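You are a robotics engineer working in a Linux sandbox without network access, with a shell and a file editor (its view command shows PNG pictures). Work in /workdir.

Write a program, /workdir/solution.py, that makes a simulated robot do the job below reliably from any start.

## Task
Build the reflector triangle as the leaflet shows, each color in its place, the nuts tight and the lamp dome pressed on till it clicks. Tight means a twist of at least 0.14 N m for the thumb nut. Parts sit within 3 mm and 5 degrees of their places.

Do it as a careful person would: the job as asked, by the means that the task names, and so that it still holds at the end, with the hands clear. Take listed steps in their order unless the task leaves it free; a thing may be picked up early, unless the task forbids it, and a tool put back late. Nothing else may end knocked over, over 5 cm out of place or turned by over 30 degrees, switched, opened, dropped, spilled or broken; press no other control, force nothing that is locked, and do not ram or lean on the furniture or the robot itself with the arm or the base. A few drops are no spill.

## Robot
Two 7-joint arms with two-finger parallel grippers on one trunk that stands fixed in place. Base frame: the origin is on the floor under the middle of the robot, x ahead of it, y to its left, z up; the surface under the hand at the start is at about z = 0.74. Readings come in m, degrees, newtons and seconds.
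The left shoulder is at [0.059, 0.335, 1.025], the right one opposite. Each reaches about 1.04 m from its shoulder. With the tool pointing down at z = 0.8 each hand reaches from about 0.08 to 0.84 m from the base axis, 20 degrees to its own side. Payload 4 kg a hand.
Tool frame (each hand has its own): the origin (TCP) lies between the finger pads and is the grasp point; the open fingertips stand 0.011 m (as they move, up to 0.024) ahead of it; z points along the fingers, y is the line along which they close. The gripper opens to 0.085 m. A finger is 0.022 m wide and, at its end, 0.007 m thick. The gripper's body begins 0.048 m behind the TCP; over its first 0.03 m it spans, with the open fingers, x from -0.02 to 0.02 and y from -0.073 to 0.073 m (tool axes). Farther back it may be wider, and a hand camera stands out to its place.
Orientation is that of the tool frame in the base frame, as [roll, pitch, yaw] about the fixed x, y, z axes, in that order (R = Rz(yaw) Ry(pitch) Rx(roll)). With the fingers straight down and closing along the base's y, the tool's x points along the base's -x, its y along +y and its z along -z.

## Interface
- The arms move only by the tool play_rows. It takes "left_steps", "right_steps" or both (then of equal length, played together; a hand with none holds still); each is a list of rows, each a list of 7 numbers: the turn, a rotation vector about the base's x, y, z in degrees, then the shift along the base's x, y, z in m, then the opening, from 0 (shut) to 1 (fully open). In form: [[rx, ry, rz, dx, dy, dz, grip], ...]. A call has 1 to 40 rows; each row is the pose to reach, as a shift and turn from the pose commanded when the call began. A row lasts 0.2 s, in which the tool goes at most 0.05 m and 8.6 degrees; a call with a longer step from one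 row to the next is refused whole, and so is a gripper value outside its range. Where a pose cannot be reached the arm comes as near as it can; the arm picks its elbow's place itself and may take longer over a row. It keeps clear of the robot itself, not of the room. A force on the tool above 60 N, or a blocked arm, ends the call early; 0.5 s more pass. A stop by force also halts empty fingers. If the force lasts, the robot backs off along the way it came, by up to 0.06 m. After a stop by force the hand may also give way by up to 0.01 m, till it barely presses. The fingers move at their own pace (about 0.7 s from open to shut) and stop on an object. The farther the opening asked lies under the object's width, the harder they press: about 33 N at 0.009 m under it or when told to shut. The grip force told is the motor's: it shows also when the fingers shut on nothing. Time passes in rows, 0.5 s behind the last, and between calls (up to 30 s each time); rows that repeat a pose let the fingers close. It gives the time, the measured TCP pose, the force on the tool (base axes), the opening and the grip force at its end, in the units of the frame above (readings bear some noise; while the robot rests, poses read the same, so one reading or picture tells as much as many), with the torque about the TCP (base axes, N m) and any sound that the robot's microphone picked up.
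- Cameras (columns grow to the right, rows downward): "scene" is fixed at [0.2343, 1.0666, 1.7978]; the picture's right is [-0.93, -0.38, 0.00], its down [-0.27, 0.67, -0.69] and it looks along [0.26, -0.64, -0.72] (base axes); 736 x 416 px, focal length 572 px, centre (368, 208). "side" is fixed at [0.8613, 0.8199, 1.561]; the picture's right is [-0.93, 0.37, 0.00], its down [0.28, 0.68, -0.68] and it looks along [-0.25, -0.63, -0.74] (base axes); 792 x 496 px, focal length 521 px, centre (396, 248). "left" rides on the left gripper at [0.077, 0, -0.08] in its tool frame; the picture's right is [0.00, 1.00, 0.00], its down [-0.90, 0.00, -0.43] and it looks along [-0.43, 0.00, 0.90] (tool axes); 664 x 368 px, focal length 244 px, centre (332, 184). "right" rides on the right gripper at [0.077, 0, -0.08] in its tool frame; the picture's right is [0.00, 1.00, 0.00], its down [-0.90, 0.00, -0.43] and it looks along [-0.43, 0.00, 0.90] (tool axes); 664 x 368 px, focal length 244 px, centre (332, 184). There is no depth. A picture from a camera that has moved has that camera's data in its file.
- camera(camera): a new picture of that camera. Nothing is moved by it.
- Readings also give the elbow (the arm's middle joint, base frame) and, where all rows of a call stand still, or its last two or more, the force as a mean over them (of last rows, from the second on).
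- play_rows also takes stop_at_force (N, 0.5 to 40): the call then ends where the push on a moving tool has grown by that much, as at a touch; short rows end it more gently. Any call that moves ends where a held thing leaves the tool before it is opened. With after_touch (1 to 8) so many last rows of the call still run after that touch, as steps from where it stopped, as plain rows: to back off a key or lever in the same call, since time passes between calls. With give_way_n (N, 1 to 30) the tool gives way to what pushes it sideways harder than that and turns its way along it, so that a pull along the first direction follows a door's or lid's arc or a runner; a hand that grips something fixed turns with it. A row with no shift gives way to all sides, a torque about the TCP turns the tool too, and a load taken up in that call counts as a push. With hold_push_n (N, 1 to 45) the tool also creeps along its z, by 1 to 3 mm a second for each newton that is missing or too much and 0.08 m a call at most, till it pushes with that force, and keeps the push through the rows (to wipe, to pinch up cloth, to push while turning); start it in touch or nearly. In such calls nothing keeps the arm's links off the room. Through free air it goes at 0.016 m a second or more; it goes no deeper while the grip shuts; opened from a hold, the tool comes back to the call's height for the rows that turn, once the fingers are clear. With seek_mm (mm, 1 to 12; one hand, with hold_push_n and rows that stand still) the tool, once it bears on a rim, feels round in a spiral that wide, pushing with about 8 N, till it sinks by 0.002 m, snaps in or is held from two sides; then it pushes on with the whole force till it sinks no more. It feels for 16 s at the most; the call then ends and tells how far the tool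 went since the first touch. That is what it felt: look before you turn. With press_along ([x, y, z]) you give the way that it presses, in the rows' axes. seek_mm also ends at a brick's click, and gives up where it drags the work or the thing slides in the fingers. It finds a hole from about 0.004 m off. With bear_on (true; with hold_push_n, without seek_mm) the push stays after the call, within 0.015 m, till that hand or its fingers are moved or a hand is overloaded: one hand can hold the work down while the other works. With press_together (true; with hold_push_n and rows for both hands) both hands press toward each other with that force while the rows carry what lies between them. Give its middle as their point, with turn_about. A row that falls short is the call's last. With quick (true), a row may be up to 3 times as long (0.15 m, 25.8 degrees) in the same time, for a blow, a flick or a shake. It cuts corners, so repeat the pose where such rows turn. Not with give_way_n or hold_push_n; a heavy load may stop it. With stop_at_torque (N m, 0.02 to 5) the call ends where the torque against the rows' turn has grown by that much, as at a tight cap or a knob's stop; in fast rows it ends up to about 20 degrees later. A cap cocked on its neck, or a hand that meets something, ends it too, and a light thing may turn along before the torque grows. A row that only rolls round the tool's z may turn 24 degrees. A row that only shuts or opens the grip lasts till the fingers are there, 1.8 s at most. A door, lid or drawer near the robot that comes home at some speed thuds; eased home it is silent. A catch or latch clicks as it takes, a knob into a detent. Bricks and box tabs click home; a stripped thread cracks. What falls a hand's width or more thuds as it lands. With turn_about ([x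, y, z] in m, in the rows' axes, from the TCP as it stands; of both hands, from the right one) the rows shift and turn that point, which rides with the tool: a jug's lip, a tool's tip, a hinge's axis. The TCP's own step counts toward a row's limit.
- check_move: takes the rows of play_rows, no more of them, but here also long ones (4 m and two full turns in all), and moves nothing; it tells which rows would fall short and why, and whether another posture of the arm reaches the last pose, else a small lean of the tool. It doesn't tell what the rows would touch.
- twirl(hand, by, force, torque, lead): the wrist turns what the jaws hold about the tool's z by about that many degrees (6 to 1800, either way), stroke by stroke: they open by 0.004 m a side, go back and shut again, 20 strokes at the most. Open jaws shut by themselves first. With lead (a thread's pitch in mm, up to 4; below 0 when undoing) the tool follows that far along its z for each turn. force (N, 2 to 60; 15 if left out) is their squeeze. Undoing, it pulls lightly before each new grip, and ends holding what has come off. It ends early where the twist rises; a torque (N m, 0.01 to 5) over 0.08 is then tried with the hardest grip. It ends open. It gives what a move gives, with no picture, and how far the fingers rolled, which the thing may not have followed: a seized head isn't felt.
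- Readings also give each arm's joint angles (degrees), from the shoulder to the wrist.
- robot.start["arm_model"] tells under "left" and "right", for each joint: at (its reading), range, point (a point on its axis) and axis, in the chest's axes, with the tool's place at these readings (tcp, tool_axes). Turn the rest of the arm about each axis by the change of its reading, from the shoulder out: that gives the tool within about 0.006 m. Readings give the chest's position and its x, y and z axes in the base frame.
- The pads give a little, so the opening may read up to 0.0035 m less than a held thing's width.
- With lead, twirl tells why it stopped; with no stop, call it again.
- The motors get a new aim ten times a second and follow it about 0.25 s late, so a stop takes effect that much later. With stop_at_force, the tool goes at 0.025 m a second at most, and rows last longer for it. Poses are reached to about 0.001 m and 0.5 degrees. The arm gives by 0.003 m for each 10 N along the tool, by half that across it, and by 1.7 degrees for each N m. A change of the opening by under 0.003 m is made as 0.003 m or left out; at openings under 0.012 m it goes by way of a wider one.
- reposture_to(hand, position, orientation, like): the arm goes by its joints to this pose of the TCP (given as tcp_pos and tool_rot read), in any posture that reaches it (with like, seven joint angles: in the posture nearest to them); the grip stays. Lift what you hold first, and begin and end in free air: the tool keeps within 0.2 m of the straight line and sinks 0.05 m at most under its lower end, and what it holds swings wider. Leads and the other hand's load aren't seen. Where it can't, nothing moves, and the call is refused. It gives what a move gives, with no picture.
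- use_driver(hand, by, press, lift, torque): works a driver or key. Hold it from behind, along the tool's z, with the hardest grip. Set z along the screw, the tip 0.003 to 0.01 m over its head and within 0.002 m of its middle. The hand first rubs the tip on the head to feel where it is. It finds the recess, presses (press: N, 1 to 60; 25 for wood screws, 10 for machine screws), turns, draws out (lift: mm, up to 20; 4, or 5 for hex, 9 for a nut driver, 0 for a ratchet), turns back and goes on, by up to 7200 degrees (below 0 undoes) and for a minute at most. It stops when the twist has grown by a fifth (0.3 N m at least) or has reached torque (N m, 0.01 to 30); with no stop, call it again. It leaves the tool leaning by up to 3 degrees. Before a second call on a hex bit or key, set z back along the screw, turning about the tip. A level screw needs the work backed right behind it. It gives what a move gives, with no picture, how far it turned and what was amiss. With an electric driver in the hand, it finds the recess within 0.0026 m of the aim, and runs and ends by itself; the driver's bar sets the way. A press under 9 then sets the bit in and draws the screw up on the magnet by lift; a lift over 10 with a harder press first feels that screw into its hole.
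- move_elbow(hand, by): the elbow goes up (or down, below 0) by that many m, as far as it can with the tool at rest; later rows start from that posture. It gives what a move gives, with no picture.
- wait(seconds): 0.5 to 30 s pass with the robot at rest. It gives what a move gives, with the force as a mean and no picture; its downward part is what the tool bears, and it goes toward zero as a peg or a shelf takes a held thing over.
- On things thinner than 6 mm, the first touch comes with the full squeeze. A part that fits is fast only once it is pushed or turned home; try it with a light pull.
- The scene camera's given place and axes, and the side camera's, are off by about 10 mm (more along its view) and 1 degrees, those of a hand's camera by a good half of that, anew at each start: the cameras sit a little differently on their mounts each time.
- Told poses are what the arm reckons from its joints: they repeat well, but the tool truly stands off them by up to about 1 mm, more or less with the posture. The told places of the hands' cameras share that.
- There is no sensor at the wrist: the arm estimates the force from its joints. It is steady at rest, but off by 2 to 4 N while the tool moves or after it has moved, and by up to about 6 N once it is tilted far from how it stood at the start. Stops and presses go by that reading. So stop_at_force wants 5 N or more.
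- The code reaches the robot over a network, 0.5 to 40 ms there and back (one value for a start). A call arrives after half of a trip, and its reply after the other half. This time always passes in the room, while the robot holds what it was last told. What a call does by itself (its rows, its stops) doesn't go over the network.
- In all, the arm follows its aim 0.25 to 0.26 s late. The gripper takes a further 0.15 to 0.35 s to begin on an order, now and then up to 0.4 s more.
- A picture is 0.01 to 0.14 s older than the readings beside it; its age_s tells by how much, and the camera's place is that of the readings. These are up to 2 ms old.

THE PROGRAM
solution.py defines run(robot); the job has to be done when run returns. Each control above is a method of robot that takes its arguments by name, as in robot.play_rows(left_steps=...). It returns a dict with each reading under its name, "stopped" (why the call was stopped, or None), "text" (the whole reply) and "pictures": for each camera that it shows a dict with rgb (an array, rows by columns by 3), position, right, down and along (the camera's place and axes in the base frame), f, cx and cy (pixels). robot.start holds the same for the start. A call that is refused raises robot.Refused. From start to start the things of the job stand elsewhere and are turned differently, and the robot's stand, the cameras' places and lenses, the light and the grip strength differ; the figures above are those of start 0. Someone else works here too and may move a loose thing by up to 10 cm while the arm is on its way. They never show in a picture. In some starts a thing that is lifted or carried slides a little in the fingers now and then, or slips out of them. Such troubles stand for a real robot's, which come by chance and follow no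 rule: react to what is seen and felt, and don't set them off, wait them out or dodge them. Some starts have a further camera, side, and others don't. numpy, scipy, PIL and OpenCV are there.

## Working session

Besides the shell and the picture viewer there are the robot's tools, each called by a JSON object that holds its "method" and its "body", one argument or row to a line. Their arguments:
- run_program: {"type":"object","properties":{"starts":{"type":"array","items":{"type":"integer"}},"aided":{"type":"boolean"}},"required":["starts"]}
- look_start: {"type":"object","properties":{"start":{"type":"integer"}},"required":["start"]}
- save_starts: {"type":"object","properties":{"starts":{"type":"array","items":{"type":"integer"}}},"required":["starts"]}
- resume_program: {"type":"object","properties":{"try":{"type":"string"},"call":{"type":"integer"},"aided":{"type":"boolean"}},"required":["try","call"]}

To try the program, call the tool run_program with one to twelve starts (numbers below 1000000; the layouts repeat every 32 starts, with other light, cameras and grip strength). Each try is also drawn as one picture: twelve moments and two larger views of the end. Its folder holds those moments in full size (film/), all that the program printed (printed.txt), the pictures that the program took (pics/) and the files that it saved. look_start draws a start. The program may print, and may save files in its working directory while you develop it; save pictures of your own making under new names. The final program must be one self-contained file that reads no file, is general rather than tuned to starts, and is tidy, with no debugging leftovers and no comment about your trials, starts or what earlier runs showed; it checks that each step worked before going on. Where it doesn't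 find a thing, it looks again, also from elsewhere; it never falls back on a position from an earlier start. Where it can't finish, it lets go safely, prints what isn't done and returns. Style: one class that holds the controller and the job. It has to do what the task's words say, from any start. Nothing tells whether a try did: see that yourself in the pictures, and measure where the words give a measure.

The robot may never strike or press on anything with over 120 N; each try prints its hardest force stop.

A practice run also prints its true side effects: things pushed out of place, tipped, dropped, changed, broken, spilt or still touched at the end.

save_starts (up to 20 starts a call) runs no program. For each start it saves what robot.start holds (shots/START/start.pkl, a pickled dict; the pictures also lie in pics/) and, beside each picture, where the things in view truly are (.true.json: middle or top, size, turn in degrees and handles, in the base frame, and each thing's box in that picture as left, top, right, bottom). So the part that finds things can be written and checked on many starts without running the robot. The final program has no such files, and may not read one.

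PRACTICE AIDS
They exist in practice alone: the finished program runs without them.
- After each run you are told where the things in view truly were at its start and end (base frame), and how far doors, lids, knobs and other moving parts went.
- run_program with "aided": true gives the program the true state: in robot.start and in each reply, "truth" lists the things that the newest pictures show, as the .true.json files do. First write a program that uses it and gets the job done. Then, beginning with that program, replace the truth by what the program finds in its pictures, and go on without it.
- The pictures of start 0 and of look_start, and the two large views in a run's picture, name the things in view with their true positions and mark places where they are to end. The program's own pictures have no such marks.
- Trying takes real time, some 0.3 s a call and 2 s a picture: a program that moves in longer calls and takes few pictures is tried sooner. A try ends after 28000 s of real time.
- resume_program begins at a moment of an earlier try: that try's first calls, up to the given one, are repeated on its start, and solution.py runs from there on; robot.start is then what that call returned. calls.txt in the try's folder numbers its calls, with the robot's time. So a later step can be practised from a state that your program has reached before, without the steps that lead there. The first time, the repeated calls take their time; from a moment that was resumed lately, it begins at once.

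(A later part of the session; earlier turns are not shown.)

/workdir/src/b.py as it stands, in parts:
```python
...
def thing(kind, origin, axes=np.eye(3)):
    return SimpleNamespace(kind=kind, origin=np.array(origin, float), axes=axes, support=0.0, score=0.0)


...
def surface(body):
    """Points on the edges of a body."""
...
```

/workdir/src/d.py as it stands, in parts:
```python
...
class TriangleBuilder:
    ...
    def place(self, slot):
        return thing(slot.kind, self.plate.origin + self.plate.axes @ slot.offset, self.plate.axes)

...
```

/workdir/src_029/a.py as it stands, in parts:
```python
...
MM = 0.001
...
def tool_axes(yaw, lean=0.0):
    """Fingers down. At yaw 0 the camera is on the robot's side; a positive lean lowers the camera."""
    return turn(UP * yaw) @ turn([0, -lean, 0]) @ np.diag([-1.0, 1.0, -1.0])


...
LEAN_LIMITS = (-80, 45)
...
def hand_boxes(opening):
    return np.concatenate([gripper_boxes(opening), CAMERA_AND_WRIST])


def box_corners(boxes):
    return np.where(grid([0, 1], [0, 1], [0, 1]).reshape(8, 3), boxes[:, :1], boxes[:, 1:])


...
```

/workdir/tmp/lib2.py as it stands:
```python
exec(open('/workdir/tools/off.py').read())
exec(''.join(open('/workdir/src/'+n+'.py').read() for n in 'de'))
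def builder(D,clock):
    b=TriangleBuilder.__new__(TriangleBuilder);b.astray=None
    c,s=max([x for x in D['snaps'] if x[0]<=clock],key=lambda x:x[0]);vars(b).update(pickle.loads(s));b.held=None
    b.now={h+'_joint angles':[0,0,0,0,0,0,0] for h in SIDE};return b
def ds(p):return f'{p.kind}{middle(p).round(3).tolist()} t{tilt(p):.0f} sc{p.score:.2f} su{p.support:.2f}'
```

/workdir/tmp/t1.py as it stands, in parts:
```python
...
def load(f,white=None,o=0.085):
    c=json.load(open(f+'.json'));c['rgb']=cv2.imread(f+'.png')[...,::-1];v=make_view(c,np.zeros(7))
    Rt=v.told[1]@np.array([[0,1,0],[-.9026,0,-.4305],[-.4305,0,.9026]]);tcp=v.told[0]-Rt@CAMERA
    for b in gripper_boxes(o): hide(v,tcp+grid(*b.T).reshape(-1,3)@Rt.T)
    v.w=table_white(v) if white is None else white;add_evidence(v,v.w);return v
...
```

{"method": "run_program", "body": {
  "starts": [224,225,226,227,228,229,230,231,234,235,236,252],
  "aided": true
}}

```text
start 224: the program ran to its end; ended at 957 s after 746 calls; force stops 0; side effects: none; picture: runs/030_start224/film.png
truly, at the start (base frame, m): back plate middle [0.656, 0.22, 0.764], turned -90.0 degrees; white round reflector middle [0.622, -0.019, 0.758], turned -90.0 degrees; red round reflector middle [0.552, 0.048, 0.758], turned -90.0 degrees; yellow round reflector middle [0.708, -0.025, 0.758], turned -154.0 degrees; red round reflector middle [0.59, -0.184, 0.758], turned 158.0 degrees; white round reflector middle [0.378, -0.23, 0.749], turned 11.0 degrees; red round reflector middle [0.79, -0.178, 0.758], turned -141.0 degrees; yellow round reflector middle [0.552, -0.019, 0.758], turned -90.0 degrees; red round reflector middle [0.622, 0.048, 0.758], turned -90.0 degrees; white round reflector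 middle [0.692, 0.048, 0.758], turned -90.0 degrees; red round reflector middle [0.552, -0.086, 0.758], turned -90.0 degrees; yellow round reflector middle [0.622, -0.086, 0.758], turned -90.0 degrees; red round reflector middle [0.715, -0.175, 0.758], turned 5.0 degrees; flasher unit middle [0.762, 0.355, 0.758], turned -90.0 degrees; orange face plate middle [0.656, 0.49, 0.765], turned -90.0 degrees; thumb nut middle [0.775, -0.007, 0.757], turned 119.0 degrees
truly, at the end (base frame, m): back plate middle [0.656, 0.221, 0.764], turned -90.0 degrees; white round reflector middle [0.57, 0.321, 0.763], turned -58.0 degrees; red round reflector middle [0.613, 0.296, 0.763], turned -49.0 degrees; yellow round reflector middle [0.57, 0.22, 0.763], turned -135.0 degrees; red round reflector middle [0.57, 0.271, 0.763], turned -142.0 degrees; white round reflector middle [0.743, 0.22, 0.763], turned 60.0 degrees; red round reflector middle [0.699, 0.246, 0.763], turned -132.0 degrees; yellow round reflector middle [0.656, 0.171, 0.763], turned -70.0 degrees; red round reflector middle [0.569, 0.17, 0.763], turned -100.0 degrees; white round reflector middle [0.569, 0.121, 0.763], turned -87.0 degrees; red round reflector middle [0.612, 0.146, 0.763], turned -41.0 degrees; yellow round reflector middle [0.657, 0.271, 0.763], turned -61.0 degrees; red round reflector middle [0.699, 0.196, 0.763], turned 63.0 degrees; flasher unit middle [0.627, 0.221, 0.763], turned -100.0 degrees; orange face plate middle [0.655, 0.22, 0.768], turned -90.0 degrees; thumb nut middle [0.603, 0.262, 0.777], turned 124.0 degrees
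filled 18 fast 4 clock 957.3 real 1283 ['391s the red part is not where it was seen', '564s DROP flasher', '690s DROP nut', '872s DROP dome']

start 225: the program ran to its end; ended at 1361 s after 1033 calls; force stops 0; side effects: none; picture: runs/030_start225/film.png
truly, at the start (base frame, m): back plate middle [0.606, 0.07, 0.764], turned -90.0 degrees; white round reflector middle [0.572, -0.169, 0.758], turned -90.0 degrees; red round reflector middle [0.502, -0.102, 0.758], turned -90.0 degrees; yellow round reflector middle [0.775, -0.34, 0.755], turned 80.0 degrees; red round reflector middle [0.449, -0.358, 0.749], turned 99.0 degrees; white round reflector middle [0.551, -0.4, 0.749], turned -177.0 degrees; red round reflector middle [0.698, -0.337, 0.758], turned 24.0 degrees; yellow round reflector middle [0.502, -0.169, 0.758], turned -90.0 degrees; red round reflector middle [0.572, -0.102, 0.758], turned -90.0 degrees; white round reflector middle [0.642, -0.102, 0.758], turned -90.0 degrees; red round reflector middle [0.502, -0.236, 0.758], turned -90.0 degrees; yellow round reflector middle [0.572, -0.236, 0.758], turned -90.0 degrees; red round reflector middle [0.664, -0.212, 0.758], turned 165.0 degrees; flasher unit middle [0.712, 0.205, 0.758], turned -90.0 degrees; orange face plate middle [0.529, 0.35, 0.765], turned 3.0 degrees; thumb nut middle [0.698, -0.132, 0.757], turned 169.0 degrees
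truly, at the end (base frame, m): back plate middle [0.606, 0.068, 0.764], turned -90.0 degrees; white round reflector middle [0.52, 0.168, 0.763], turned -70.0 degrees; red round reflector middle [0.519, 0.118, 0.763], turned -100.0 degrees; yellow round reflector middle [0.52, 0.068, 0.763], turned 110.0 degrees; red round reflector middle [0.649, 0.093, 0.763], turned 99.0 degrees; white round reflector middle [0.52, -0.032, 0.763], turned -136.0 degrees; red round reflector middle [0.65, 0.043, 0.763], turned 41.0 degrees; yellow round reflector middle [0.605, 0.017, 0.763], turned -60.0 degrees; red round reflector middle [0.562, 0.143, 0.763], turned -100.0 degrees; white round reflector middle [0.693, 0.068, 0.763], turned -79.0 degrees; red round reflector middle [0.52, 0.018, 0.763], turned -79.0 degrees; yellow round reflector middle [0.606, 0.118, 0.763], turned -49.0 degrees; red round reflector middle [0.563, -0.007, 0.763], turned -155.0 degrees; flasher unit middle [0.578, 0.068, 0.763], turned -110.0 degrees; orange face plate middle [0.562, 0.092, 0.768], turned 30.0 degrees; thumb nut middle [0.553, 0.026, 0.777], turned 159.0 degrees
filled 18 fast 4 clock 1360.6 real 1725 ['634s DROP face', '798s DROP nut', '876s DROP nut', '1029s DROP dome', '1099s the dome part is not where it was seen', '1170s the dome part is not where it was seen', '1189s the dome part is not where it was seen', '1207s the dome part is not where it was seen', '1292s DROP dome']

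start 226: the program ran to its end; ended at 1997 s after 1450 calls; force stops 0; side effects: none; picture: runs/030_start226/film.png
truly, at the start (base frame, m): back plate middle [0.656, 0.17, 0.764], turned -90.0 degrees; white round reflector middle [0.622, -0.069, 0.758], turned -90.0 degrees; red round reflector middle [0.552, -0.002, 0.758], turned -90.0 degrees; yellow round reflector middle [0.71, -0.14, 0.758], turned -86.0 degrees; red round reflector middle [0.591, -0.298, 0.749], turned -62.0 degrees; white round reflector middle [0.501, -0.16, 0.758], turned -174.0 degrees; red round reflector middle [0.692, -0.069, 0.758], turned -90.0 degrees; yellow round reflector middle [0.552, -0.069, 0.758], turned -90.0 degrees; red round reflector middle [0.622, -0.002, 0.758], turned -90.0 degrees; white round reflector middle [0.692, -0.002, 0.758], turned -90.0 degrees; red round reflector middle [0.552, -0.136, 0.758], turned -90.0 degrees; yellow round reflector middle [0.622, -0.136, 0.758], turned -90.0 degrees; red round reflector middle [0.83, -0.233, 0.754], turned -19.0 degrees; flasher unit middle [0.734, 0.391, 0.758], turned 95.0 degrees; orange face plate middle [0.558, 0.439, 0.764], turned 180.0 degrees; thumb nut middle [0.802, -0.02, 0.757], turned -174.0 degrees
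truly, at the end (base frame, m): back plate middle [0.659, 0.169, 0.764], turned -90.0 degrees; white round reflector middle [0.572, 0.07, 0.763], turned -80.0 degrees; red round reflector middle [0.616, 0.244, 0.763], turned -100.0 degrees; yellow round reflector middle [0.658, 0.119, 0.763], turned -116.0 degrees; red round reflector middle [0.702, 0.144, 0.763], turned -93.0 degrees; white round reflector middle [0.745, 0.168, 0.763], turned -145.0 degrees; red round reflector middle [0.572, 0.219, 0.763], turned -50.0 degrees; yellow round reflector middle [0.659, 0.219, 0.763], turned -39.0 degrees; red round reflector middle [0.615, 0.095, 0.763], turned -60.0 degrees; white round reflector middle [0.573, 0.269, 0.763], turned -70.0 degrees; red round reflector middle [0.572, 0.119, 0.763], turned -30.0 degrees; yellow round reflector middle [0.572, 0.17, 0.763], turned -91.0 degrees; red round reflector middle [0.702, 0.193, 0.763], turned 41.0 degrees; flasher unit middle [0.63, 0.168, 0.763], turned -41.0 degrees; orange face plate middle [0.614, 0.144, 0.768], turned 150.0 degrees; thumb nut middle [0.606, 0.211, 0.777], turned -113.0 degrees
filled 18 fast 4 clock 1997.0 real 2658 ['537s DROP flasher', '670s DROP nut', '770s DROP nut', '828s DROP dome', '915s the dome part is not where it was seen', '977s the dome part is not where it was seen', '1035s the dome part is not where it was seen', '1088s the dome part is not where it was seen', '1135s the dome part does not go in', '1196s the dome part is not where it was seen', '1234s the dome part does not go in', '1296s the dome part is not where it was seen', '1343s the dome part does not go in', '1410s the dome part does not go in', '1470s the dome part is not where it was seen', '1524s the dome part is not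 where it was seen', '1577s the dome part is not where it was seen', '1634s the dome part is not where it was seen', '1703s the dome part is not where it was seen', '1752s the dome part is not where it was seen', '1791s the dome part does not go in', '1850s the dome part is not where it was seen', '1894s the dome part does not go in']

start 227: the program ran to its end; ended at 2156 s after 1567 calls; force stops 0; side effects: none; picture: runs/030_start227/film.png
truly, at the start (base frame, m): back plate middle [0.606, 0.27, 0.764], turned -90.0 degrees; white round reflector middle [0.572, 0.031, 0.758], turned -90.0 degrees; red round reflector middle [0.502, 0.098, 0.758], turned -90.0 degrees; yellow round reflector middle [0.771, -0.147, 0.755], turned 146.0 degrees; red round reflector middle [0.572, -0.192, 0.749], turned 130.0 degrees; white round reflector middle [0.43, -0.129, 0.753], turned -115.0 degrees; red round reflector middle [0.65, -0.129, 0.758], turned -60.0 degrees; yellow round reflector middle [0.502, 0.031, 0.758], turned -90.0 degrees; red round reflector middle [0.572, 0.098, 0.758], turned -90.0 degrees; white round reflector middle [0.642, 0.098, 0.758], turned -90.0 degrees; red round reflector middle [0.347, -0.046, 0.749], turned 27.0 degrees; yellow round reflector middle [0.56, -0.038, 0.758], turned -164.0 degrees; red round reflector middle [0.631, -0.044, 0.758], turned -24.0 degrees; flasher unit middle [0.712, 0.405, 0.758], turned -90.0 degrees; orange face plate middle [0.487, 0.547, 0.762], turned 90.0 degrees; thumb nut middle [0.735, 0.068, 0.757], turned 44.0 degrees
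truly, at the end (base frame, m): back plate middle [0.604, 0.27, 0.764], turned -90.0 degrees; white round reflector middle [0.518, 0.37, 0.763], turned -4.0 degrees; red round reflector middle [0.518, 0.22, 0.763], turned -91.0 degrees; yellow round reflector middle [0.604, 0.219, 0.763], turned -170.0 degrees; red round reflector middle [0.648, 0.295, 0.763], turned 148.0 degrees; white round reflector middle [0.691, 0.269, 0.763], turned -66.0 degrees; red round reflector middle [0.648, 0.245, 0.763], turned 20.0 degrees; yellow round reflector middle [0.604, 0.319, 0.763], turned -60.0 degrees; red round reflector middle [0.561, 0.344, 0.763], turned -50.0 degrees; white round reflector middle [0.517, 0.169, 0.763], turned -84.0 degrees; red round reflector middle [0.561, 0.195, 0.763], turned 87.0 degrees; yellow round reflector middle [0.518, 0.27, 0.763], turned 132.0 degrees; red round reflector middle [0.518, 0.32, 0.763], turned -15.0 degrees; flasher unit middle [0.576, 0.27, 0.763], turned -101.0 degrees; orange face plate middle [0.561, 0.294, 0.768], turned 30.0 degrees; thumb nut middle [0.551, 0.228, 0.777], turned 4.0 degrees
filled 18 fast 4 clock 2156.0 real 2908 ['140s DROP white', '172s DROP white', '330s DROP red', '515s DROP yellow', '582s DROP yellow', '910s DROP dome', '940s DROP dome', '999s the dome part does not go in', '1056s the dome part is not where it was seen', '1108s the dome part is not where it was seen', '1162s the dome part is not where it was seen', '1220s the dome part is not where it was seen', '1272s the dome part is not where it was seen', '1326s the dome part is not where it was seen', '1345s the dome part is not where it was seen', '1396s the dome part is not where it was seen', '1447s the dome part is not where it was seen',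 '1467s the dome part is not where it was seen', '1520s the dome part is not where it was seen', '1540s the dome part is not where it was seen', '1643s the dome part is not where it was seen', '1662s the dome part is not where it was seen', '1713s the dome part is not where it was seen', '1732s the dome part is not where it was seen', '1789s the dome part does not go in', '1846s the dome part is not where it was seen', '1897s the dome part is not where it was seen', '1948s the dome part is not where it was seen', '1968s the dome part is not where it was seen', '2018s the dome part is not where it was seen', '2069s the dome part is not where it was seen']

start 228: the program ran to its end; ended at 2585 s after 1809 calls; force stops 0; side effects: none; picture: runs/030_start228/film.png
truly, at the start (base frame, m): back plate middle [0.606, 0.17, 0.764], turned -90.0 degrees; white round reflector middle [0.572, -0.069, 0.758], turned -90.0 degrees; red round reflector middle [0.502, -0.002, 0.758], turned -90.0 degrees; yellow round reflector middle [0.786, -0.079, 0.749], turned 88.0 degrees; red round reflector middle [0.348, -0.185, 0.749], turned -102.0 degrees; white round reflector middle [0.523, -0.341, 0.749], turned -14.0 degrees; red round reflector middle [0.632, -0.068, 0.758], turned 145.0 degrees; yellow round reflector middle [0.502, -0.069, 0.758], turned -90.0 degrees; red round reflector middle [0.572, -0.002, 0.758], turned -90.0 degrees; white round reflector middle [0.642, -0.002, 0.758], turned -90.0 degrees; red round reflector middle [0.502, -0.136, 0.758], turned -90.0 degrees; yellow round reflector middle [0.572, -0.136, 0.758], turned -90.0 degrees; red round reflector middle [0.648, -0.13, 0.758], turned -125.0 degrees; flasher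 unit middle [0.712, 0.305, 0.758], turned -90.0 degrees; orange face plate middle [0.449, 0.456, 0.759], turned 78.0 degrees; thumb nut middle [0.725, -0.059, 0.757], turned 112.0 degrees
truly, at the end (base frame, m): back plate middle [0.586, 0.177, 0.764], turned -91.0 degrees; white round reflector middle [0.672, 0.176, 0.763], turned -71.0 degrees; red round reflector middle [0.628, 0.152, 0.763], turned -71.0 degrees; yellow round reflector middle [0.585, 0.127, 0.763], turned 77.0 degrees; red round reflector middle [0.541, 0.102, 0.763], turned -43.0 degrees; white round reflector middle [0.498, 0.078, 0.763], turned 26.0 degrees; red round reflector middle [0.544, 0.252, 0.763], turned 175.0 degrees; yellow round reflector middle [0.587, 0.226, 0.763], turned -30.0 degrees; red round reflector middle [0.629, 0.201, 0.763], turned -58.0 degrees; white round reflector middle [0.501, 0.278, 0.763], turned -68.0 degrees; red round reflector middle [0.499, 0.128, 0.763], turned -91.0 degrees; yellow round reflector middle [0.499, 0.178, 0.763], turned -70.0 degrees; red round reflector middle [0.5, 0.229, 0.763], turned -84.0 degrees; flasher unit middle [0.557, 0.178, 0.763], turned -110.0 degrees; orange face plate middle [0.542, 0.203, 0.768], turned 29.0 degrees; thumb nut middle [0.533, 0.219, 0.777], turned 123.0 degrees
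filled 18 fast 3 clock 2585.5 real 3553 ['530s DROP face', '610s DROP nut', '796s DROP dome', '845s the dome part is not where it was seen', '974s the dome part is not where it was seen', '1084s the dome part is not where it was seen', '1140s the dome part is not where it was seen', '1191s the dome part is not where it was seen', '1247s the dome part is not where it was seen', '1277s it is not clear how the dome part lies', '1311s DROP dome', '1373s the dome part is not where it was seen', '1459s the dome part is not where it was seen', '1552s the dome part is not where it was seen', '1606s the dome part is not where it was seen', '1626s the dome part is not where it was seen', '1715s the dome part is not where it was seen', '1755s the dome part does not go in', '1819s the dome part is not where it was seen', '1874s the dome part is not where it was seen', '1925s the dome part is not where it was seen', '1982s the dome part is not where it was seen', '2036s the dome part is not where it was seen', '2092s the dome part is not where it was seen', '2147s the dome part is not where it was seen', '2236s the dome part is not where it was seen', '2292s the dome part is not where it was seen', '2362s the dome has not clicked home', '2388s the dome has not clicked home', '2414s the dome has not clicked home', '2440s the dome has not clicked home', '2466s the dome has not clicked home', '2494s the dome has not clicked home', '2520s the dome has not clicked home', '2546s the dome has not clicked home', '2573s the dome has not clicked home']

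start 229: the program ran to its end; ended at 1302 s after 965 calls; force stops 0; side effects: none; picture: runs/030_start229/film.png
truly, at the start (base frame, m): back plate middle [0.656, 0.22, 0.764], turned -90.0 degrees; white round reflector middle [0.622, -0.019, 0.758], turned -90.0 degrees; red round reflector middle [0.552, 0.048, 0.758], turned -90.0 degrees; yellow round reflector middle [0.704, -0.178, 0.758], turned 169.0 degrees; red round reflector middle [0.626, -0.197, 0.755], turned 8.0 degrees; white round reflector middle [0.459, -0.22, 0.749], turned 99.0 degrees; red round reflector middle [0.823, -0.1, 0.756], turned 81.0 degrees; yellow round reflector middle [0.552, -0.019, 0.758], turned -90.0 degrees; red round reflector middle [0.622, 0.048, 0.758], turned -90.0 degrees; white round reflector middle [0.692, 0.048, 0.758], turned -90.0 degrees; red round reflector middle [0.552, -0.086, 0.758], turned -90.0 degrees; yellow round reflector middle [0.622, -0.086, 0.758], turned -90.0 degrees; red round reflector middle [0.707, -0.028, 0.758], turned -9.0 degrees; flasher unit middle [0.792, 0.428, 0.758], turned 95.0 degrees; orange face plate middle [0.597, 0.534, 0.765], turned -19.0 degrees; thumb nut middle [0.741, 0.027, 0.757], turned 0.0 degrees
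truly, at the end (base frame, m): back plate middle [0.657, 0.221, 0.764], turned -90.0 degrees; white round reflector middle [0.57, 0.32, 0.763], turned -60.0 degrees; red round reflector middle [0.613, 0.295, 0.763], turned -99.0 degrees; yellow round reflector middle [0.657, 0.171, 0.763], turned 129.0 degrees; red round reflector middle [0.615, 0.146, 0.763], turned 9.0 degrees; white round reflector middle [0.743, 0.221, 0.763], turned 137.0 degrees; red round reflector middle [0.7, 0.246, 0.763], turned 160.0 degrees; yellow round reflector middle [0.657, 0.27, 0.763], turned -62.0 degrees; red round reflector middle [0.57, 0.27, 0.763], turned -109.0 degrees; white round reflector middle [0.571, 0.12, 0.763], turned -142.0 degrees; red round reflector middle [0.7, 0.196, 0.763], turned -72.0 degrees; yellow round reflector middle [0.57, 0.221, 0.763], turned -70.0 degrees; red round reflector middle [0.571, 0.17, 0.763], turned 2.0 degrees; flasher unit middle [0.628, 0.22, 0.763], turned 74.0 degrees; orange face plate middle [0.657, 0.221, 0.768], turned -90.0 degrees; thumb nut middle [0.604, 0.262, 0.777], turned 29.0 degrees
filled 18 fast 4 clock 1302.2 real 1740 ['141s DROP white', '174s DROP white', '263s the left arm stopped: stopped in row 4 (left hand): the held thing left the tool; the', '331s DROP red', '606s DROP yellow', '640s DROP yellow', '965s DROP dome', '1052s the dome part is not where it was seen', '1106s the dome part is not where it was seen', '1156s the dome part is not where it was seen', '1189s DROP dome']

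start 230: the program ran to its end; ended at 773 s after 595 calls; force stops 0; side effects: none; picture: runs/030_start230/film.png
truly, at the start (base frame, m): back plate middle [0.606, 0.22, 0.764], turned -90.0 degrees; white round reflector middle [0.578, -0.03, 0.758], turned 46.0 degrees; red round reflector middle [0.502, 0.048, 0.758], turned -90.0 degrees; yellow round reflector middle [0.774, -0.145, 0.756], turned -62.0 degrees; red round reflector middle [0.483, -0.196, 0.756], turned 121.0 degrees; white round reflector middle [0.558, -0.261, 0.749], turned -25.0 degrees; red round reflector middle [0.642, -0.019, 0.758], turned -90.0 degrees; yellow round reflector middle [0.502, -0.019, 0.758], turned -90.0 degrees; red round reflector middle [0.572, 0.048, 0.758], turned -90.0 degrees; white round reflector middle [0.642, 0.058, 0.758], turned -19.0 degrees; red round reflector middle [0.502, -0.086, 0.758], turned -90.0 degrees; yellow round reflector middle [0.572, -0.086, 0.758], turned -90.0 degrees; red round reflector middle [0.787, -0.067, 0.749], turned -29.0 degrees; flasher unit middle [0.712, 0.355, 0.758], turned -90.0 degrees; orange face plate middle [0.476, 0.511, 0.761], turned 79.0 degrees; thumb nut middle [0.702, 0.019, 0.757], turned -157.0 degrees
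truly, at the end (base frame, m): back plate middle [0.607, 0.22, 0.764], turned -90.0 degrees; white round reflector middle [0.52, 0.319, 0.763], turned 77.0 degrees; red round reflector middle [0.563, 0.295, 0.763], turned -100.0 degrees; yellow round reflector middle [0.52, 0.219, 0.763], turned -20.0 degrees; red round reflector middle [0.65, 0.245, 0.763], turned 126.0 degrees; white round reflector middle [0.693, 0.22, 0.763], turned 66.0 degrees; red round reflector middle [0.52, 0.269, 0.763], turned -62.0 degrees; yellow round reflector middle [0.607, 0.17, 0.763], turned -80.0 degrees; red round reflector middle [0.564, 0.144, 0.763], turned -61.0 degrees; white round reflector middle [0.521, 0.119, 0.763], turned -19.0 degrees; red round reflector middle [0.52, 0.169, 0.763], turned -28.0 degrees; yellow round reflector middle [0.606, 0.27, 0.763], turned -39.0 degrees; red round reflector middle [0.65, 0.195, 0.763], turned 41.0 degrees; flasher unit middle [0.578, 0.22, 0.763], turned -103.0 degrees; orange face plate middle [0.562, 0.245, 0.768], turned 30.0 degrees; thumb nut middle [0.554, 0.261, 0.777], turned -137.0 degrees
filled 18 fast 4 clock 773.0 real 976 ['520s DROP flasher', '721s DROP dome']

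start 231: the program ran to its end; ended at 1927 s after 1349 calls; force stops 0; side effects: none; picture: runs/030_start231/film.png
truly, at the start (base frame, m): back plate middle [0.656, 0.07, 0.764], turned -90.0 degrees; white round reflector middle [0.622, -0.169, 0.758], turned -90.0 degrees; red round reflector middle [0.552, -0.102, 0.758], turned -90.0 degrees; yellow round reflector middle [0.723, -0.22, 0.758], turned -6.0 degrees; red round reflector middle [0.602, -0.386, 0.749], turned -156.0 degrees; white round reflector middle [0.482, -0.405, 0.749], turned 76.0 degrees; red round reflector middle [0.692, -0.169, 0.758], turned -90.0 degrees; yellow round reflector middle [0.552, -0.169, 0.758], turned -90.0 degrees; red round reflector middle [0.634, -0.11, 0.758], turned 7.0 degrees; white round reflector middle [0.692, -0.102, 0.758], turned -90.0 degrees; red round reflector middle [0.552, -0.236, 0.758], turned -90.0 degrees; yellow round reflector middle [0.622, -0.236, 0.758], turned -90.0 degrees; red round reflector middle [0.823, -0.197, 0.756], turned -157.0 degrees; flasher unit middle [0.762, 0.205, 0.758], turned -90.0 degrees; orange face plate middle [0.656, 0.34, 0.765], turned -90.0 degrees; thumb nut middle [0.748, -0.142, 0.757], turned -44.0 degrees
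truly, at the end (base frame, m): back plate middle [0.664, 0.068, 0.764], turned -89.0 degrees; white round reflector middle [0.751, 0.07, 0.763], turned -59.0 degrees; red round reflector middle [0.577, 0.117, 0.763], turned -59.0 degrees; yellow round reflector middle [0.665, 0.018, 0.763], turned 44.0 degrees; red round reflector middle [0.708, 0.044, 0.763], turned -157.0 degrees; white round reflector middle [0.579, -0.032, 0.763], turned 117.0 degrees; red round reflector middle [0.622, -0.007, 0.763], turned -48.0 degrees; yellow round reflector middle [0.578, 0.067, 0.763], turned -69.0 degrees; red round reflector middle [0.62, 0.143, 0.763], turned -3.0 degrees; white round reflector middle [0.577, 0.167, 0.763], turned -80.0 degrees; red round reflector middle [0.579, 0.017, 0.763], turned -30.0 degrees; yellow round reflector middle [0.663, 0.118, 0.763], turned 171.0 degrees; red round reflector middle [0.707, 0.094, 0.763], turned -126.0 degrees; flasher unit middle [0.636, 0.068, 0.763], turned -99.0 degrees; orange face plate middle [0.664, 0.069, 0.768], turned -89.0 degrees; thumb nut middle [0.612, 0.026, 0.777], turned -34.0 degrees
filled 18 fast 4 clock 1927.3 real 2440 ['585s DROP face', '667s DROP nut', '756s DROP nut', '981s DROP dome', '1036s the dome part is not where it was seen', '1092s the dome part is not where it was seen', '1160s the dome part is not where it was seen', '1238s DROP dome', '1326s the dome part is not where it was seen', '1376s the dome part is not where it was seen', '1429s the dome part is not where it was seen', '1486s the dome part is not where it was seen', '1524s the dome part does not go in', '1585s the dome part is not where it was seen', '1640s the dome part is not where it was seen', '1670s it is not clear how the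 dome part lies', '1722s the dome part is not where it was seen', '1823s the dome part is not where it was seen']

start 234: the program ran to its end; ended at 1190 s after 892 calls; force stops 0; side effects: none; picture: runs/030_start234/film.png
truly, at the start (base frame, m): back plate middle [0.606, 0.17, 0.764], turned -90.0 degrees; white round reflector middle [0.572, -0.069, 0.758], turned -90.0 degrees; red round reflector middle [0.502, -0.002, 0.758], turned -90.0 degrees; yellow round reflector middle [0.783, -0.225, 0.754], turned 168.0 degrees; red round reflector middle [0.448, -0.194, 0.758], turned -93.0 degrees; white round reflector middle [0.475, -0.296, 0.749], turned -168.0 degrees; red round reflector middle [0.774, -0.121, 0.756], turned -127.0 degrees; yellow round reflector middle [0.502, -0.069, 0.758], turned -90.0 degrees; red round reflector middle [0.572, -0.002, 0.758], turned -90.0 degrees; white round reflector middle [0.743, -0.029, 0.758], turned 12.0 degrees; red round reflector middle [0.502, -0.136, 0.758], turned -90.0 degrees; yellow round reflector middle [0.609, -0.164, 0.758], turned 74.0 degrees; red round reflector middle [0.63, -0.08, 0.758], turned -90.0 degrees; flasher unit middle [0.698, 0.375, 0.758], turned 77.0 degrees; orange face plate middle [0.509, 0.437, 0.764], turned -9.0 degrees; thumb nut middle [0.749, 0.205, 0.757], turned -54.0 degrees
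truly, at the end (base frame, m): back plate middle [0.606, 0.168, 0.764], turned -90.0 degrees; white round reflector middle [0.52, 0.069, 0.763], turned -85.0 degrees; red round reflector middle [0.562, 0.243, 0.763], turned -61.0 degrees; yellow round reflector middle [0.606, 0.118, 0.763], turned 178.0 degrees; red round reflector middle [0.65, 0.194, 0.763], turned -53.0 degrees; white round reflector middle [0.693, 0.168, 0.763], turned -118.0 degrees; red round reflector middle [0.649, 0.144, 0.763], turned -61.0 degrees; yellow round reflector middle [0.606, 0.218, 0.763], turned -50.0 degrees; red round reflector middle [0.519, 0.118, 0.763], turned -101.0 degrees; white round reflector middle [0.52, 0.268, 0.763], turned 32.0 degrees; red round reflector middle [0.563, 0.094, 0.763], turned -49.0 degrees; yellow round reflector middle [0.52, 0.168, 0.763], turned 73.0 degrees; red round reflector middle [0.519, 0.219, 0.763], turned -60.0 degrees; flasher unit middle [0.577, 0.168, 0.763], turned 57.0 degrees; orange face plate middle [0.607, 0.168, 0.768], turned -90.0 degrees; thumb nut middle [0.553, 0.21, 0.777], turned -46.0 degrees
filled 18 fast 4 clock 1190.5 real 1522 ['164s the white part is not where it was seen', '595s DROP face', '670s DROP nut', '730s DROP nut', '864s DROP dome', '896s DROP dome', '1035s the dome part is not where it was seen', '1088s the dome part does not go in']

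start 235: the program ran to its end; ended at 2263 s after 1749 calls; force stops 0; side effects: none; picture: runs/030_start235/film.png
truly, at the start (base frame, m): back plate middle [0.606, 0.17, 0.764], turned -90.0 degrees; white round reflector middle [0.572, -0.069, 0.758], turned -90.0 degrees; red round reflector middle [0.502, -0.002, 0.758], turned -90.0 degrees; yellow round reflector middle [0.766, -0.171, 0.758], turned -85.0 degrees; red round reflector middle [0.371, -0.164, 0.749], turned 144.0 degrees; white round reflector middle [0.552, -0.293, 0.749], turned -22.0 degrees; red round reflector middle [0.662, -0.111, 0.758], turned 93.0 degrees; yellow round reflector middle [0.502, -0.069, 0.758], turned -90.0 degrees; red round reflector middle [0.572, -0.002, 0.758], turned -90.0 degrees; white round reflector middle [0.633, 0.003, 0.758], turned -50.0 degrees; red round reflector middle [0.502, -0.136, 0.758], turned -90.0 degrees; yellow round reflector middle [0.572, -0.136, 0.758], turned -90.0 degrees; red round reflector middle [0.633, -0.187, 0.758], turned 139.0 degrees; flasher unit middle [0.712, 0.305, 0.758], turned -90.0 degrees; orange face plate middle [0.606, 0.44, 0.765], turned -90.0 degrees; thumb nut middle [0.712, -0.009, 0.757], turned 95.0 degrees
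truly, at the end (base frame, m): back plate middle [0.606, 0.17, 0.764], turned -90.0 degrees; white round reflector middle [0.693, 0.17, 0.763], turned -71.0 degrees; red round reflector middle [0.563, 0.095, 0.763], turned -43.0 degrees; yellow round reflector middle [0.607, 0.121, 0.763], turned -65.0 degrees; red round reflector middle [0.649, 0.145, 0.763], turned 174.0 degrees; white round reflector middle [0.52, 0.07, 0.763], turned 8.0 degrees; red round reflector middle [0.52, 0.22, 0.763], turned 133.0 degrees; yellow round reflector middle [0.606, 0.22, 0.763], turned -50.0 degrees; red round reflector middle [0.65, 0.195, 0.763], turned -60.0 degrees; white round reflector middle [0.52, 0.27, 0.763], turned -29.0 degrees; red round reflector middle [0.52, 0.12, 0.763], turned -90.0 degrees; yellow round reflector middle [0.52, 0.17, 0.763], turned -69.0 degrees; red round reflector middle [0.563, 0.245, 0.763], turned 139.0 degrees; flasher unit middle [0.578, 0.17, 0.763], turned -101.0 degrees; orange face plate middle [0.607, 0.171, 0.768], turned -90.0 degrees; thumb nut middle [0.62, 0.038, 0.757], turned -95.0 degrees
filled 16 fast 0 clock 2263.0 real 2982 ['496s DROP flasher', '592s DROP nut', '612s the nut part is not where it was seen', '704s DROP nut']

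start 236: the program ran to its end; ended at 2723 s after 1927 calls; force stops 0; side effects: none; picture: runs/030_start236/film.png
truly, at the start (base frame, m): back plate middle [0.656, 0.22, 0.764], turned -90.0 degrees; white round reflector middle [0.622, -0.019, 0.758], turned -90.0 degrees; red round reflector middle [0.552, 0.048, 0.758], turned -90.0 degrees; yellow round reflector middle [0.832, -0.167, 0.754], turned 17.0 degrees; red round reflector middle [0.427, -0.172, 0.749], turned -6.0 degrees; white round reflector middle [0.556, -0.189, 0.758], turned 36.0 degrees; red round reflector middle [0.674, -0.167, 0.758], turned -115.0 degrees; yellow round reflector middle [0.552, -0.019, 0.758], turned -90.0 degrees; red round reflector middle [0.623, 0.057, 0.758], turned -166.0 degrees; white round reflector middle [0.698, 0.039, 0.758], turned 96.0 degrees; red round reflector middle [0.552, -0.086, 0.758], turned -90.0 degrees; yellow round reflector middle [0.64, -0.087, 0.758], turned -109.0 degrees; red round reflector middle [0.758, -0.167, 0.758], turned -106.0 degrees; flasher unit middle [0.762, 0.355, 0.758], turned -90.0 degrees; orange face plate middle [0.571, 0.526, 0.765], turned 67.0 degrees; thumb nut middle [0.787, 0.032, 0.757], turned 92.0 degrees
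truly, at the end (base frame, m): back plate middle [0.652, 0.222, 0.764], turned -94.0 degrees; white round reflector middle [0.738, 0.216, 0.763], turned -70.0 degrees; red round reflector middle [0.569, 0.277, 0.763], turned -83.0 degrees; yellow round reflector middle [0.649, 0.172, 0.763], turned 43.0 degrees; red round reflector middle [0.614, 0.299, 0.763], turned 80.0 degrees; white round reflector middle [0.559, 0.127, 0.763], turned 56.0 degrees; red round reflector middle [0.694, 0.195, 0.763], turned -68.0 degrees; yellow round reflector middle [0.566, 0.228, 0.763], turned 125.0 degrees; red round reflector middle [0.563, 0.178, 0.763], turned -157.0 degrees; white round reflector middle [0.572, 0.327, 0.763], turned -66.0 degrees; red round reflector middle [0.604, 0.15, 0.763], turned -46.0 degrees; yellow round reflector middle [0.656, 0.272, 0.763], turned -73.0 degrees; red round reflector middle [0.697, 0.244, 0.763], turned -58.0 degrees; flasher unit middle [0.623, 0.223, 0.763], turned -103.0 degrees; orange face plate middle [0.611, 0.249, 0.768], turned 26.0 degrees; thumb nut middle [0.602, 0.267, 0.777], turned 107.0 degrees
filled 17 fast 3 clock 2723.4 real 3599 ['140s DROP white', '286s DROP white', '407s DROP red', '647s DROP yellow', '683s DROP yellow', '1015s DROP dome', '1047s DROP dome', '1148s the dome part is not where it was seen', '1186s the dome part does not go in', '1248s the dome part is not where it was seen', '1305s the dome part is not where it was seen', '1362s the dome part is not where it was seen', '1412s the dome part is not where it was seen', '1464s the dome part is not where it was seen', '1517s the dome part is not where it was seen', '1604s the dome part is not where it was seen', '1652s the dome part does not go in',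 '1707s the dome part is not where it was seen', '1726s the dome part is not where it was seen', '1840s the dome part does not go in', '1897s the dome part is not where it was seen', '1919s the dome part is not where it was seen', '1975s the dome part is not where it was seen', '2001s it is not clear how the dome part lies', '2052s the dome part is not where it was seen', '2105s the dome part is not where it was seen', '2158s the dome part is not where it was seen', '2209s the dome part is not where it was seen', '2260s the dome part is not where it was seen', '2311s the dome part is not where it was seen', '2338s it is not clear how the dome part lies', '2391s the dome part is not where it was seen', '2443s the dome part is not where it was seen', '2498s the dome part is not where it was seen', '2554s the dome part is not where it was seen', '2607s the dome part is not where it was seen', '2658s the dome part is not where it was seen', '2708s the dome part is not where it was seen']

start 252: the program ran to its end; ended at 2554 s after 1923 calls; force stops 0; side effects: none; picture: runs/030_start252/film.png
truly, at the start (base frame, m): back plate middle [0.656, 0.22, 0.764], turned -90.0 degrees; white round reflector middle [0.622, -0.019, 0.758], turned -90.0 degrees; red round reflector middle [0.552, 0.048, 0.758], turned -90.0 degrees; yellow round reflector middle [0.747, -0.209, 0.749], turned -106.0 degrees; red round reflector middle [0.581, -0.248, 0.749], turned -78.0 degrees; white round reflector middle [0.568, -0.169, 0.758], turned -141.0 degrees; red round reflector middle [0.692, -0.019, 0.758], turned -90.0 degrees; yellow round reflector middle [0.552, -0.019, 0.758], turned -90.0 degrees; red round reflector middle [0.622, 0.048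, 0.758], turned -90.0 degrees; white round reflector middle [0.698, 0.036, 0.758], turned 111.0 degrees; red round reflector middle [0.552, -0.086, 0.758], turned -90.0 degrees; yellow round reflector middle [0.622, -0.086, 0.758], turned -90.0 degrees; red round reflector middle [0.827, -0.138, 0.755], turned -140.0 degrees; flasher unit middle [0.762, 0.355, 0.758], turned -90.0 degrees; orange face plate middle [0.656, 0.49, 0.765], turned -90.0 degrees; thumb nut middle [0.748, 0.02, 0.757], turned 159.0 degrees
truly, at the end (base frame, m): back plate middle [0.612, 0.226, 0.764], turned -90.0 degrees; white round reflector middle [0.525, 0.126, 0.763], turned -87.0 degrees; red round reflector middle [0.57, 0.301, 0.763], turned -77.0 degrees; yellow round reflector middle [0.612, 0.176, 0.763], turned -127.0 degrees; red round reflector middle [0.656, 0.251, 0.763], turned 2.0 degrees; white round reflector middle [0.527, 0.327, 0.763], turned -99.0 degrees; red round reflector middle [0.526, 0.276, 0.763], turned -121.0 degrees; yellow round reflector middle [0.612, 0.276, 0.763], turned -31.0 degrees; red round reflector middle [0.525, 0.177, 0.763], turned -91.0 degrees; white round reflector middle [0.699, 0.225, 0.763], turned -13.0 degrees; red round reflector middle [0.568, 0.152, 0.763], turned -70.0 degrees; yellow round reflector middle [0.525, 0.227, 0.763], turned -72.0 degrees; red round reflector middle [0.655, 0.201, 0.763], turned -102.0 degrees; flasher unit middle [0.583, 0.226, 0.763], turned -101.0 degrees; orange face plate middle [0.611, 0.227, 0.768], turned -90.0 degrees; thumb nut middle [0.559, 0.268, 0.777], turned 178.0 degrees
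filled 18 fast 3 clock 2553.9 real 3547 ['130s the white part is not where it was seen', '204s DROP white', '239s DROP white', '355s DROP red', '606s DROP yellow', '957s DROP dome', '988s DROP dome', '1097s the dome part is not where it was seen', '1153s the dome part is not where it was seen', '1208s the dome part is not where it was seen', '1266s the dome part is not where it was seen', '1324s the dome part is not where it was seen', '1362s the dome part does not go in', '1421s the dome part is not where it was seen', '1474s the dome part is not where it was seen', '1532s the dome part is not where it was seen', '1586s the dome part is not where it was seen', '1638s the dome part is not where it was seen', '1704s the dome part is not where it was seen', '1756s the dome part is not where it was seen', '1810s the dome part is not where it was seen', '1868s the dome part is not where it was seen', '1924s the dome part is not where it was seen', '1967s the dome part does not go in', '2024s the dome part is not where it was seen', '2066s the dome part does not go in', '2126s the dome part is not where it was seen', '2200s the dome has not clicked home', '2226s the dome has not clicked home', '2253s the dome has not clicked home', '2279s the dome has not clicked home', '2305s the dome has not clicked home', '2332s the dome has not clicked home', '2358s the dome has not clicked home', '2384s the dome has not clicked home', '2411s the dome has not clicked home', '2437s the dome has not clicked home', '2462s the dome has not clicked home', '2488s the dome has not clicked home', '2515s the dome has not clicked home', '2542s the dome has not clicked home']
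```

```bash
cd /workdir; for r in 236; do awk '/^STEP/{t=$2} t>1186&&t<1470' runs/030_start$r/log.txt | grep -E "measure|plan|hold|touch|HEARD|TEXT" | cut -c1-130 | sed 's/moved.*//;s/^ *//' | head -24; done; echo; awk '/^STEP/{t=$2} t>704&&t<900' runs/030_start235/log.txt | grep -E "measure|plan|hold|touch|HEARD|TEXT" | cut -c1-130 | sed 's/moved.*//;s/^ *//' | head -22
```

```text
measure #180 dome[0.6895, 0.1048, 0.7708] t180.0 sc0.73 su0.80 
plan left lean 135 twist 91 open 0.0628 h 5.7 None
hold [-4.7, -0.2, 13.8] w 0.0487 41.1
measure #182 dome[0.752, 0.0989, 0.7655] t83.4 sc-0.20 su0.54 
measure #186 dome[0.7569, 0.1104, 0.7708] t180.0 sc0.73 su0.81 
plan left lean 135 twist 69 open 0.0628 h 5.7 None
hold [-4.4, 0.3, 13.1] w 0.0487 40.2
measure #188 dome[0.7601, 0.1336, 0.8081] t42.0 sc-0.46 su0.36 
measure #192 dome[0.7841, 0.138, 0.7565] t0.0 sc0.51 su0.80 
plan left lean 10 twist 185 open 0.0628 h 26.1 ([0.0, 0.0, 16.0], 187)
measure #193 dome[0.7852, 0.1394, 0.7708] t180.0 sc0.57 su0.68 
plan left lean 135 twist 66 open 0.0628 h 5.7 None
hold [-4.8, -0.3, 12.7] w 0.0487 40.7
measure #195 dome[0.7817, 0.1041, 0.7842] t116.6 sc-0.42 su0.40 
measure #199 dome[0.8028, 0.1305, 0.7714] t154.6 sc0.54 su0.72 
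plan left lean 110 twist 42 open 0.0628 h 6.4 None
hold [-6.1, -0.9, 15.7] w 0.0487 40.0
touch in put_down [0.7317 0.0918 0.7779] [0.3, 2.1, 0.9]
measure #201 dome[0.7668, 0.1043, 0.7487] t0.0 sc-0.55 su0.36 
measure #205 dome[0.7889, 0.1312, 0.7711] t180.0 sc0.68 su0.64 
plan left lean 135 twist 66 open 0.0628 h 5.7 None
hold [-5.7, 0.4, 13.6] w 0.0487 40.7
measure #207 dome[0.785, 0.1194, 0.7963] t41.1 sc-0.51 su0.36 

measure #122 nut[0.5821, 0.1107, 0.7793] t180.0 sc0.80 su0.86 
plan right lean 142 twist 319 open 0.032 h 11.8 None
hold [2.9, -0.0, 12.8] w 0.0211 29.4
measure #124 nut[0.7853, -0.0736, 0.7402] t0.0 sc0.87 su1.00 
plan right lean 20 twist 180 open 0.029 h 32.3 ([-24.0, 41.6, 15.0], 152)
measure #125 nut[0.7858, -0.0735, 0.7403] t0.0 sc0.79 su1.00 
hold [-3.9, -0.2, 33.7] w 0.0218 29.6
hold [-3.3, -0.8, 34.0] w 0.0218 29.9
measure #129 nut[0.6023, 0.0038, 0.7613] t89.4 sc0.67 su0.81 
plan left lean 44 twist 145 open 0.032 h 17.4 None
hold [1.7, 0.3, 26.9] w 0.0215 29.2
measure #131 nut[0.6054, 0.0092, 0.7493] t0.0 sc0.96 su1.00 
plan left lean 0 twist 111 open 0.036 h 28.0 None
measure #132 nut[0.6053, 0.0091, 0.7493] t0.0 sc0.94 su1.00 
hold [-0.2, 0.2, 28.2] w 0.0218 29.5
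touch in put_down [0.6205 0.0377 0.7773] [0.5, 0.1, 0.1]
measure #134 nut[0.6199, 0.0381, 0.7494] t0.0 sc0.96 su1.00 
plan left lean 0 twist 98 open 0.036 h 28.0 None
measure #135 nut[0.6201, 0.0381, 0.7494] t0.0 sc0.93 su1.00 
hold [0.1, -0.1, 28.2] w 0.0215 29.9
touch in put_down [0.6202 0.0381 0.7776] [-0.6, -1.0, 0.4]
measure #137 nut[0.6201, 0.0378, 0.7494] t0.0 sc0.97 su1.00 
```

```bash
cd /workdir && cat > tmp/w3.py <<'EOF'
exec(open('/workdir/tmp/lib2.py').read())
import sys,re,collections
# each flip attempt: plan lean, held origin, planned put-down, outcome
for D in sys.argv[2:]:
    L=open(D+'/log.txt').read().split('\n');K=sys.argv[1];out=[];cur=None;m=None
    for l in L:
        g=re.search(r'measure #(\d+) (\w+)\[(.*?)\] t(\S+) sc(\S+) su(\S+)',l)
        if g and re.fullmatch(K,g[2]) and float(g[5])+float(g[6])>.92:
            m=(g[2],float(g[4]),float(g[3].split(',')[2]))
            if cur:out.append(cur+f'>{m[1]:.0f}'+('?' if m[1]<10 and .752<m[2] else ''));cur=None
        elif g:m=None
        g=re.search(r'plan (\w+) lean (\d+) .* h (\S+)',l)
        if g:lean=float(g[2]);h=float(g[3])
        g=re.search(r'hold \[(.*?)\] w (\S+) (\S+)',l)
        if g and m and m[1]>65:
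            o=MM*np.array(eval(g[1]));held=thing(m[0],o,tool_axes(0,-lean).T)
            def fall(lean):
                up=tool_axes(0,lean)[2]
                return max((surface(held)@up).min()-(box_corners(hand_boxes(float(g[2])))@up).min()+.0015,0)
            pl=min(np.clip(-lean,*LEAN_LIMITS)*np.linspace(1,.87,14),key=fall);F=g[3]
            cur=f'{m[1]:.0f}:{lean:.0f}/{-pl:.0f}/f{fall(pl)/MM:.1f}';m=None
    if out:print(D[-12:],F,' '.join(f'{k}x{v}' for k,v in collections.Counter(out).items()))
EOF
python3 tmp/w3.py dome runs/028_* runs/030_*; python3 tmp/w3.py 'white|red|yellow|flasher' runs/030_*; cat > tmp/w4.py <<'EOF'
exec(open('/workdir/tmp/lib2.py').read())
b=builder(pickle.load(open('/workdir/runs/030_start235/rec.pkl','rb')),900)
print([ds(p) for p in b.loose],[(b.place(s).origin.round(3).tolist(),s.filled) for s in b.slots if s.kind=='nut'])
EOF
python3 tmp/w4.py
```

```text
028_start168 37.2 180:135/74/f0.0>0x3
028_start174 39.4 180:135/74/f0.0>180x1 180:135/74/f0.0>0x2
028_start180 42.8 180:135/74/f0.0>0x2
030_start226 37.6 157:132/73/f0.0>180x1 180:135/74/f0.0>0?x9 180:135/75/f0.0>180x1 180:135/74/f0.0>180x3 180:135/74/f0.0>0x1
030_start227 27.8 180:135/74/f0.0>180x12 180:135/74/f0.0>0?x4 180:135/74/f0.0>0x1
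030_start228 36.0 180:135/74/f0.0>180x13 180:135/74/f0.0>5?x1 180:135/74/f0.0>0?x7 180:135/74/f0.0>144x1 144:99/71/f0.0>0?x1 180:135/74/f0.0>154x1 154:109/72/f0.0>0?x1 180:135/74/f0.0>175x1 175:130/74/f0.0>0?x1
030_start229 30.2 159:121/72/f0.0>180x1 180:135/74/f0.0>180x1 180:135/74/f0.0>138x1 138:93/70/f0.0>0?x1 180:135/74/f0.0>0x1
030_start231 30.9 180:135/74/f0.0>180x7 180:135/74/f0.0>0x2 168:131/71/f0.0>180x1 180:135/74/f0.0>135x1 135:90/71/f0.0>180x1 180:135/74/f0.0>0?x2 180:135/75/f0.0>180x1
030_start234 32.9 180:135/74/f0.0>180x1 180:135/74/f0.0>0?x1 180:135/74/f0.0>0x1
030_start236 40.9 132:94/70/f0.0>0?x1 180:135/74/f0.0>180x11 180:135/74/f0.0>0?x7 180:135/74/f0.0>155x1 155:110/72/f0.0>180x1 180:135/74/f0.0>169x1 169:144/74/f0.0>180x1 180:135/74/f0.0>4?x1
030_start252 35.3 180:135/74/f0.0>180x6 180:135/74/f0.0>0?x11
030_start226 37.7 180:135/70/f0.0>0x1
030_start227 27.3 180:135/70/f0.0>0x1
030_start236 40.7 180:135/71/f0.0>169x1 169:124/70/f0.0>0x1
['white[0.756, 0.371, 0.769] t40 sc0.19 su0.00', 'dome[0.652, 0.18, 0.774] t40 sc0.44 su0.00', 'nut[0.554, 0.224, 0.771] t135 sc0.60 su0.00', 'dome[0.716, 0.044, 0.76] t0 sc0.98 su0.00', 'nut[0.621, 0.038, 0.757] t0 sc1.00 su0.00'] [([0.625, 0.171, 0.769], False), ([0.553, 0.213, 0.769], True), ([0.554, 0.13, 0.769], True)]
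```

```bash
cd /workdir; cat tmp/hook7.py; grep -E "measure.*dome|plan|hold|touch|HEARD|TEXT" runs/028_start180/log.txt | cut -c1-110 | sed 's/moved.*//;s/^ *//' | grep -A5 "dome.*t180" | head -14; grep -A14 "^[0-9]* 122[0-9].* camera" runs/030_start236/calls.txt | tail -15 | tr '\n' ';'
```

```text
def HOOK(b):
    import os
    k=int(abs(b.now['left_tcp_pos'][0])*1e4+b.now['pictures']['scene']['rgb'].sum()%9973)
    n=[0,k]
    def fp(kind):
        n[0]+=1;kind='dome' if b.now['clock']<400 else 'red' if b.now['clock']<850 else 'nut' if b.now['clock']<1050 else 'flasher';b.astray=kind
        if b.now['clock']>1200:b.failures=99;raise RuntimeError('enough')
        b.slots.sort(key=lambda s:s.kind!=kind)
        c=[p for p in b.loose if p.kind==kind and p.score>0.3 and tilt(p)>50] or [p for p in b.loose if p.kind==kind and p.score==1]
        part=max(c,key=lambda p:p.score) if c else b.choose(kind,6 if kind=='red' else 1)
        views,part=b.inspect(part);sh=PARTS[kind]
        if tilt(part)>65:
            g=b.plan(part,[]);b.use(g.hand);b.opening[b.hand]=g.opening;b.travel(g.pose[0]-.03*g.pose[1][:,2],g.pose[1]);b.close_on(part,g.pose,g.opening,sh.width,2*sh.radius)
            if tilt(part)<170:return b.put_down()
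            w=b.width();b.put_down();print(f'    TEXT V6 t{tilt(b.loose[-1]):.0f} seen 0/0.0 fall 0 w{w}');return
        o=2*sh.radius+.011
        for hand in (b.hand,OTHER[b.hand]):
            pose=b.best_pose(hand,part,45,np.array([.005,0,.021])-(sh.hold+.001)*tool_axes(0,45)[2],o,b.obstacles(part),180)
            if pose:break
        else:
            b.pick_up(part,[]);return b.put_down()
        b.use(hand);b.opening[hand]=o;b.travel(pose[0]-.03*pose[1][:,2],pose[1]);b.close_on(part,pose,o,sh.width,2*sh.radius)
        b.held.origin=b.held.origin+b.held.axes[:,2]*.018;b.held.axes=b.held.axes@turn([180,0,0]);b.put_down();print('    TEXT INV')
    b.fit_part=fp
measure #37 dome[0.4267, 0.0647, 0.763] t180.0 sc0.84 su0.80 
plan left lean 135 twist 128 open 0.0628 h 5.7 None
hold [-5.1, 0.0, 13.2] w 0.0483 42.5
TEXT V6 t62 seen 0/0.0 fall 0 w0.0483
measure #39 dome[0.4263, 0.066, 0.7407] t0.0 sc0.91 su0.91 
hold [10.0, -0.3, 26.4] w 0.0486 42.7
--
measure #41 dome[0.4226, 0.0605, 0.7628] t180.0 sc0.86 su0.91 
plan left lean 135 twist 128 open 0.0628 h 5.7 None
hold [-5.1, 0.2, 13.2] w 0.0486 42.8
TEXT V6 t62 seen 0/0.0 fall 0 w0.0486
measure #43 dome[0.4189, 0.0568, 0.7409] t0.0 sc0.92 su0.91 
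hold [10.8, -0.3, 27.2] w 0.0483 42.6
```

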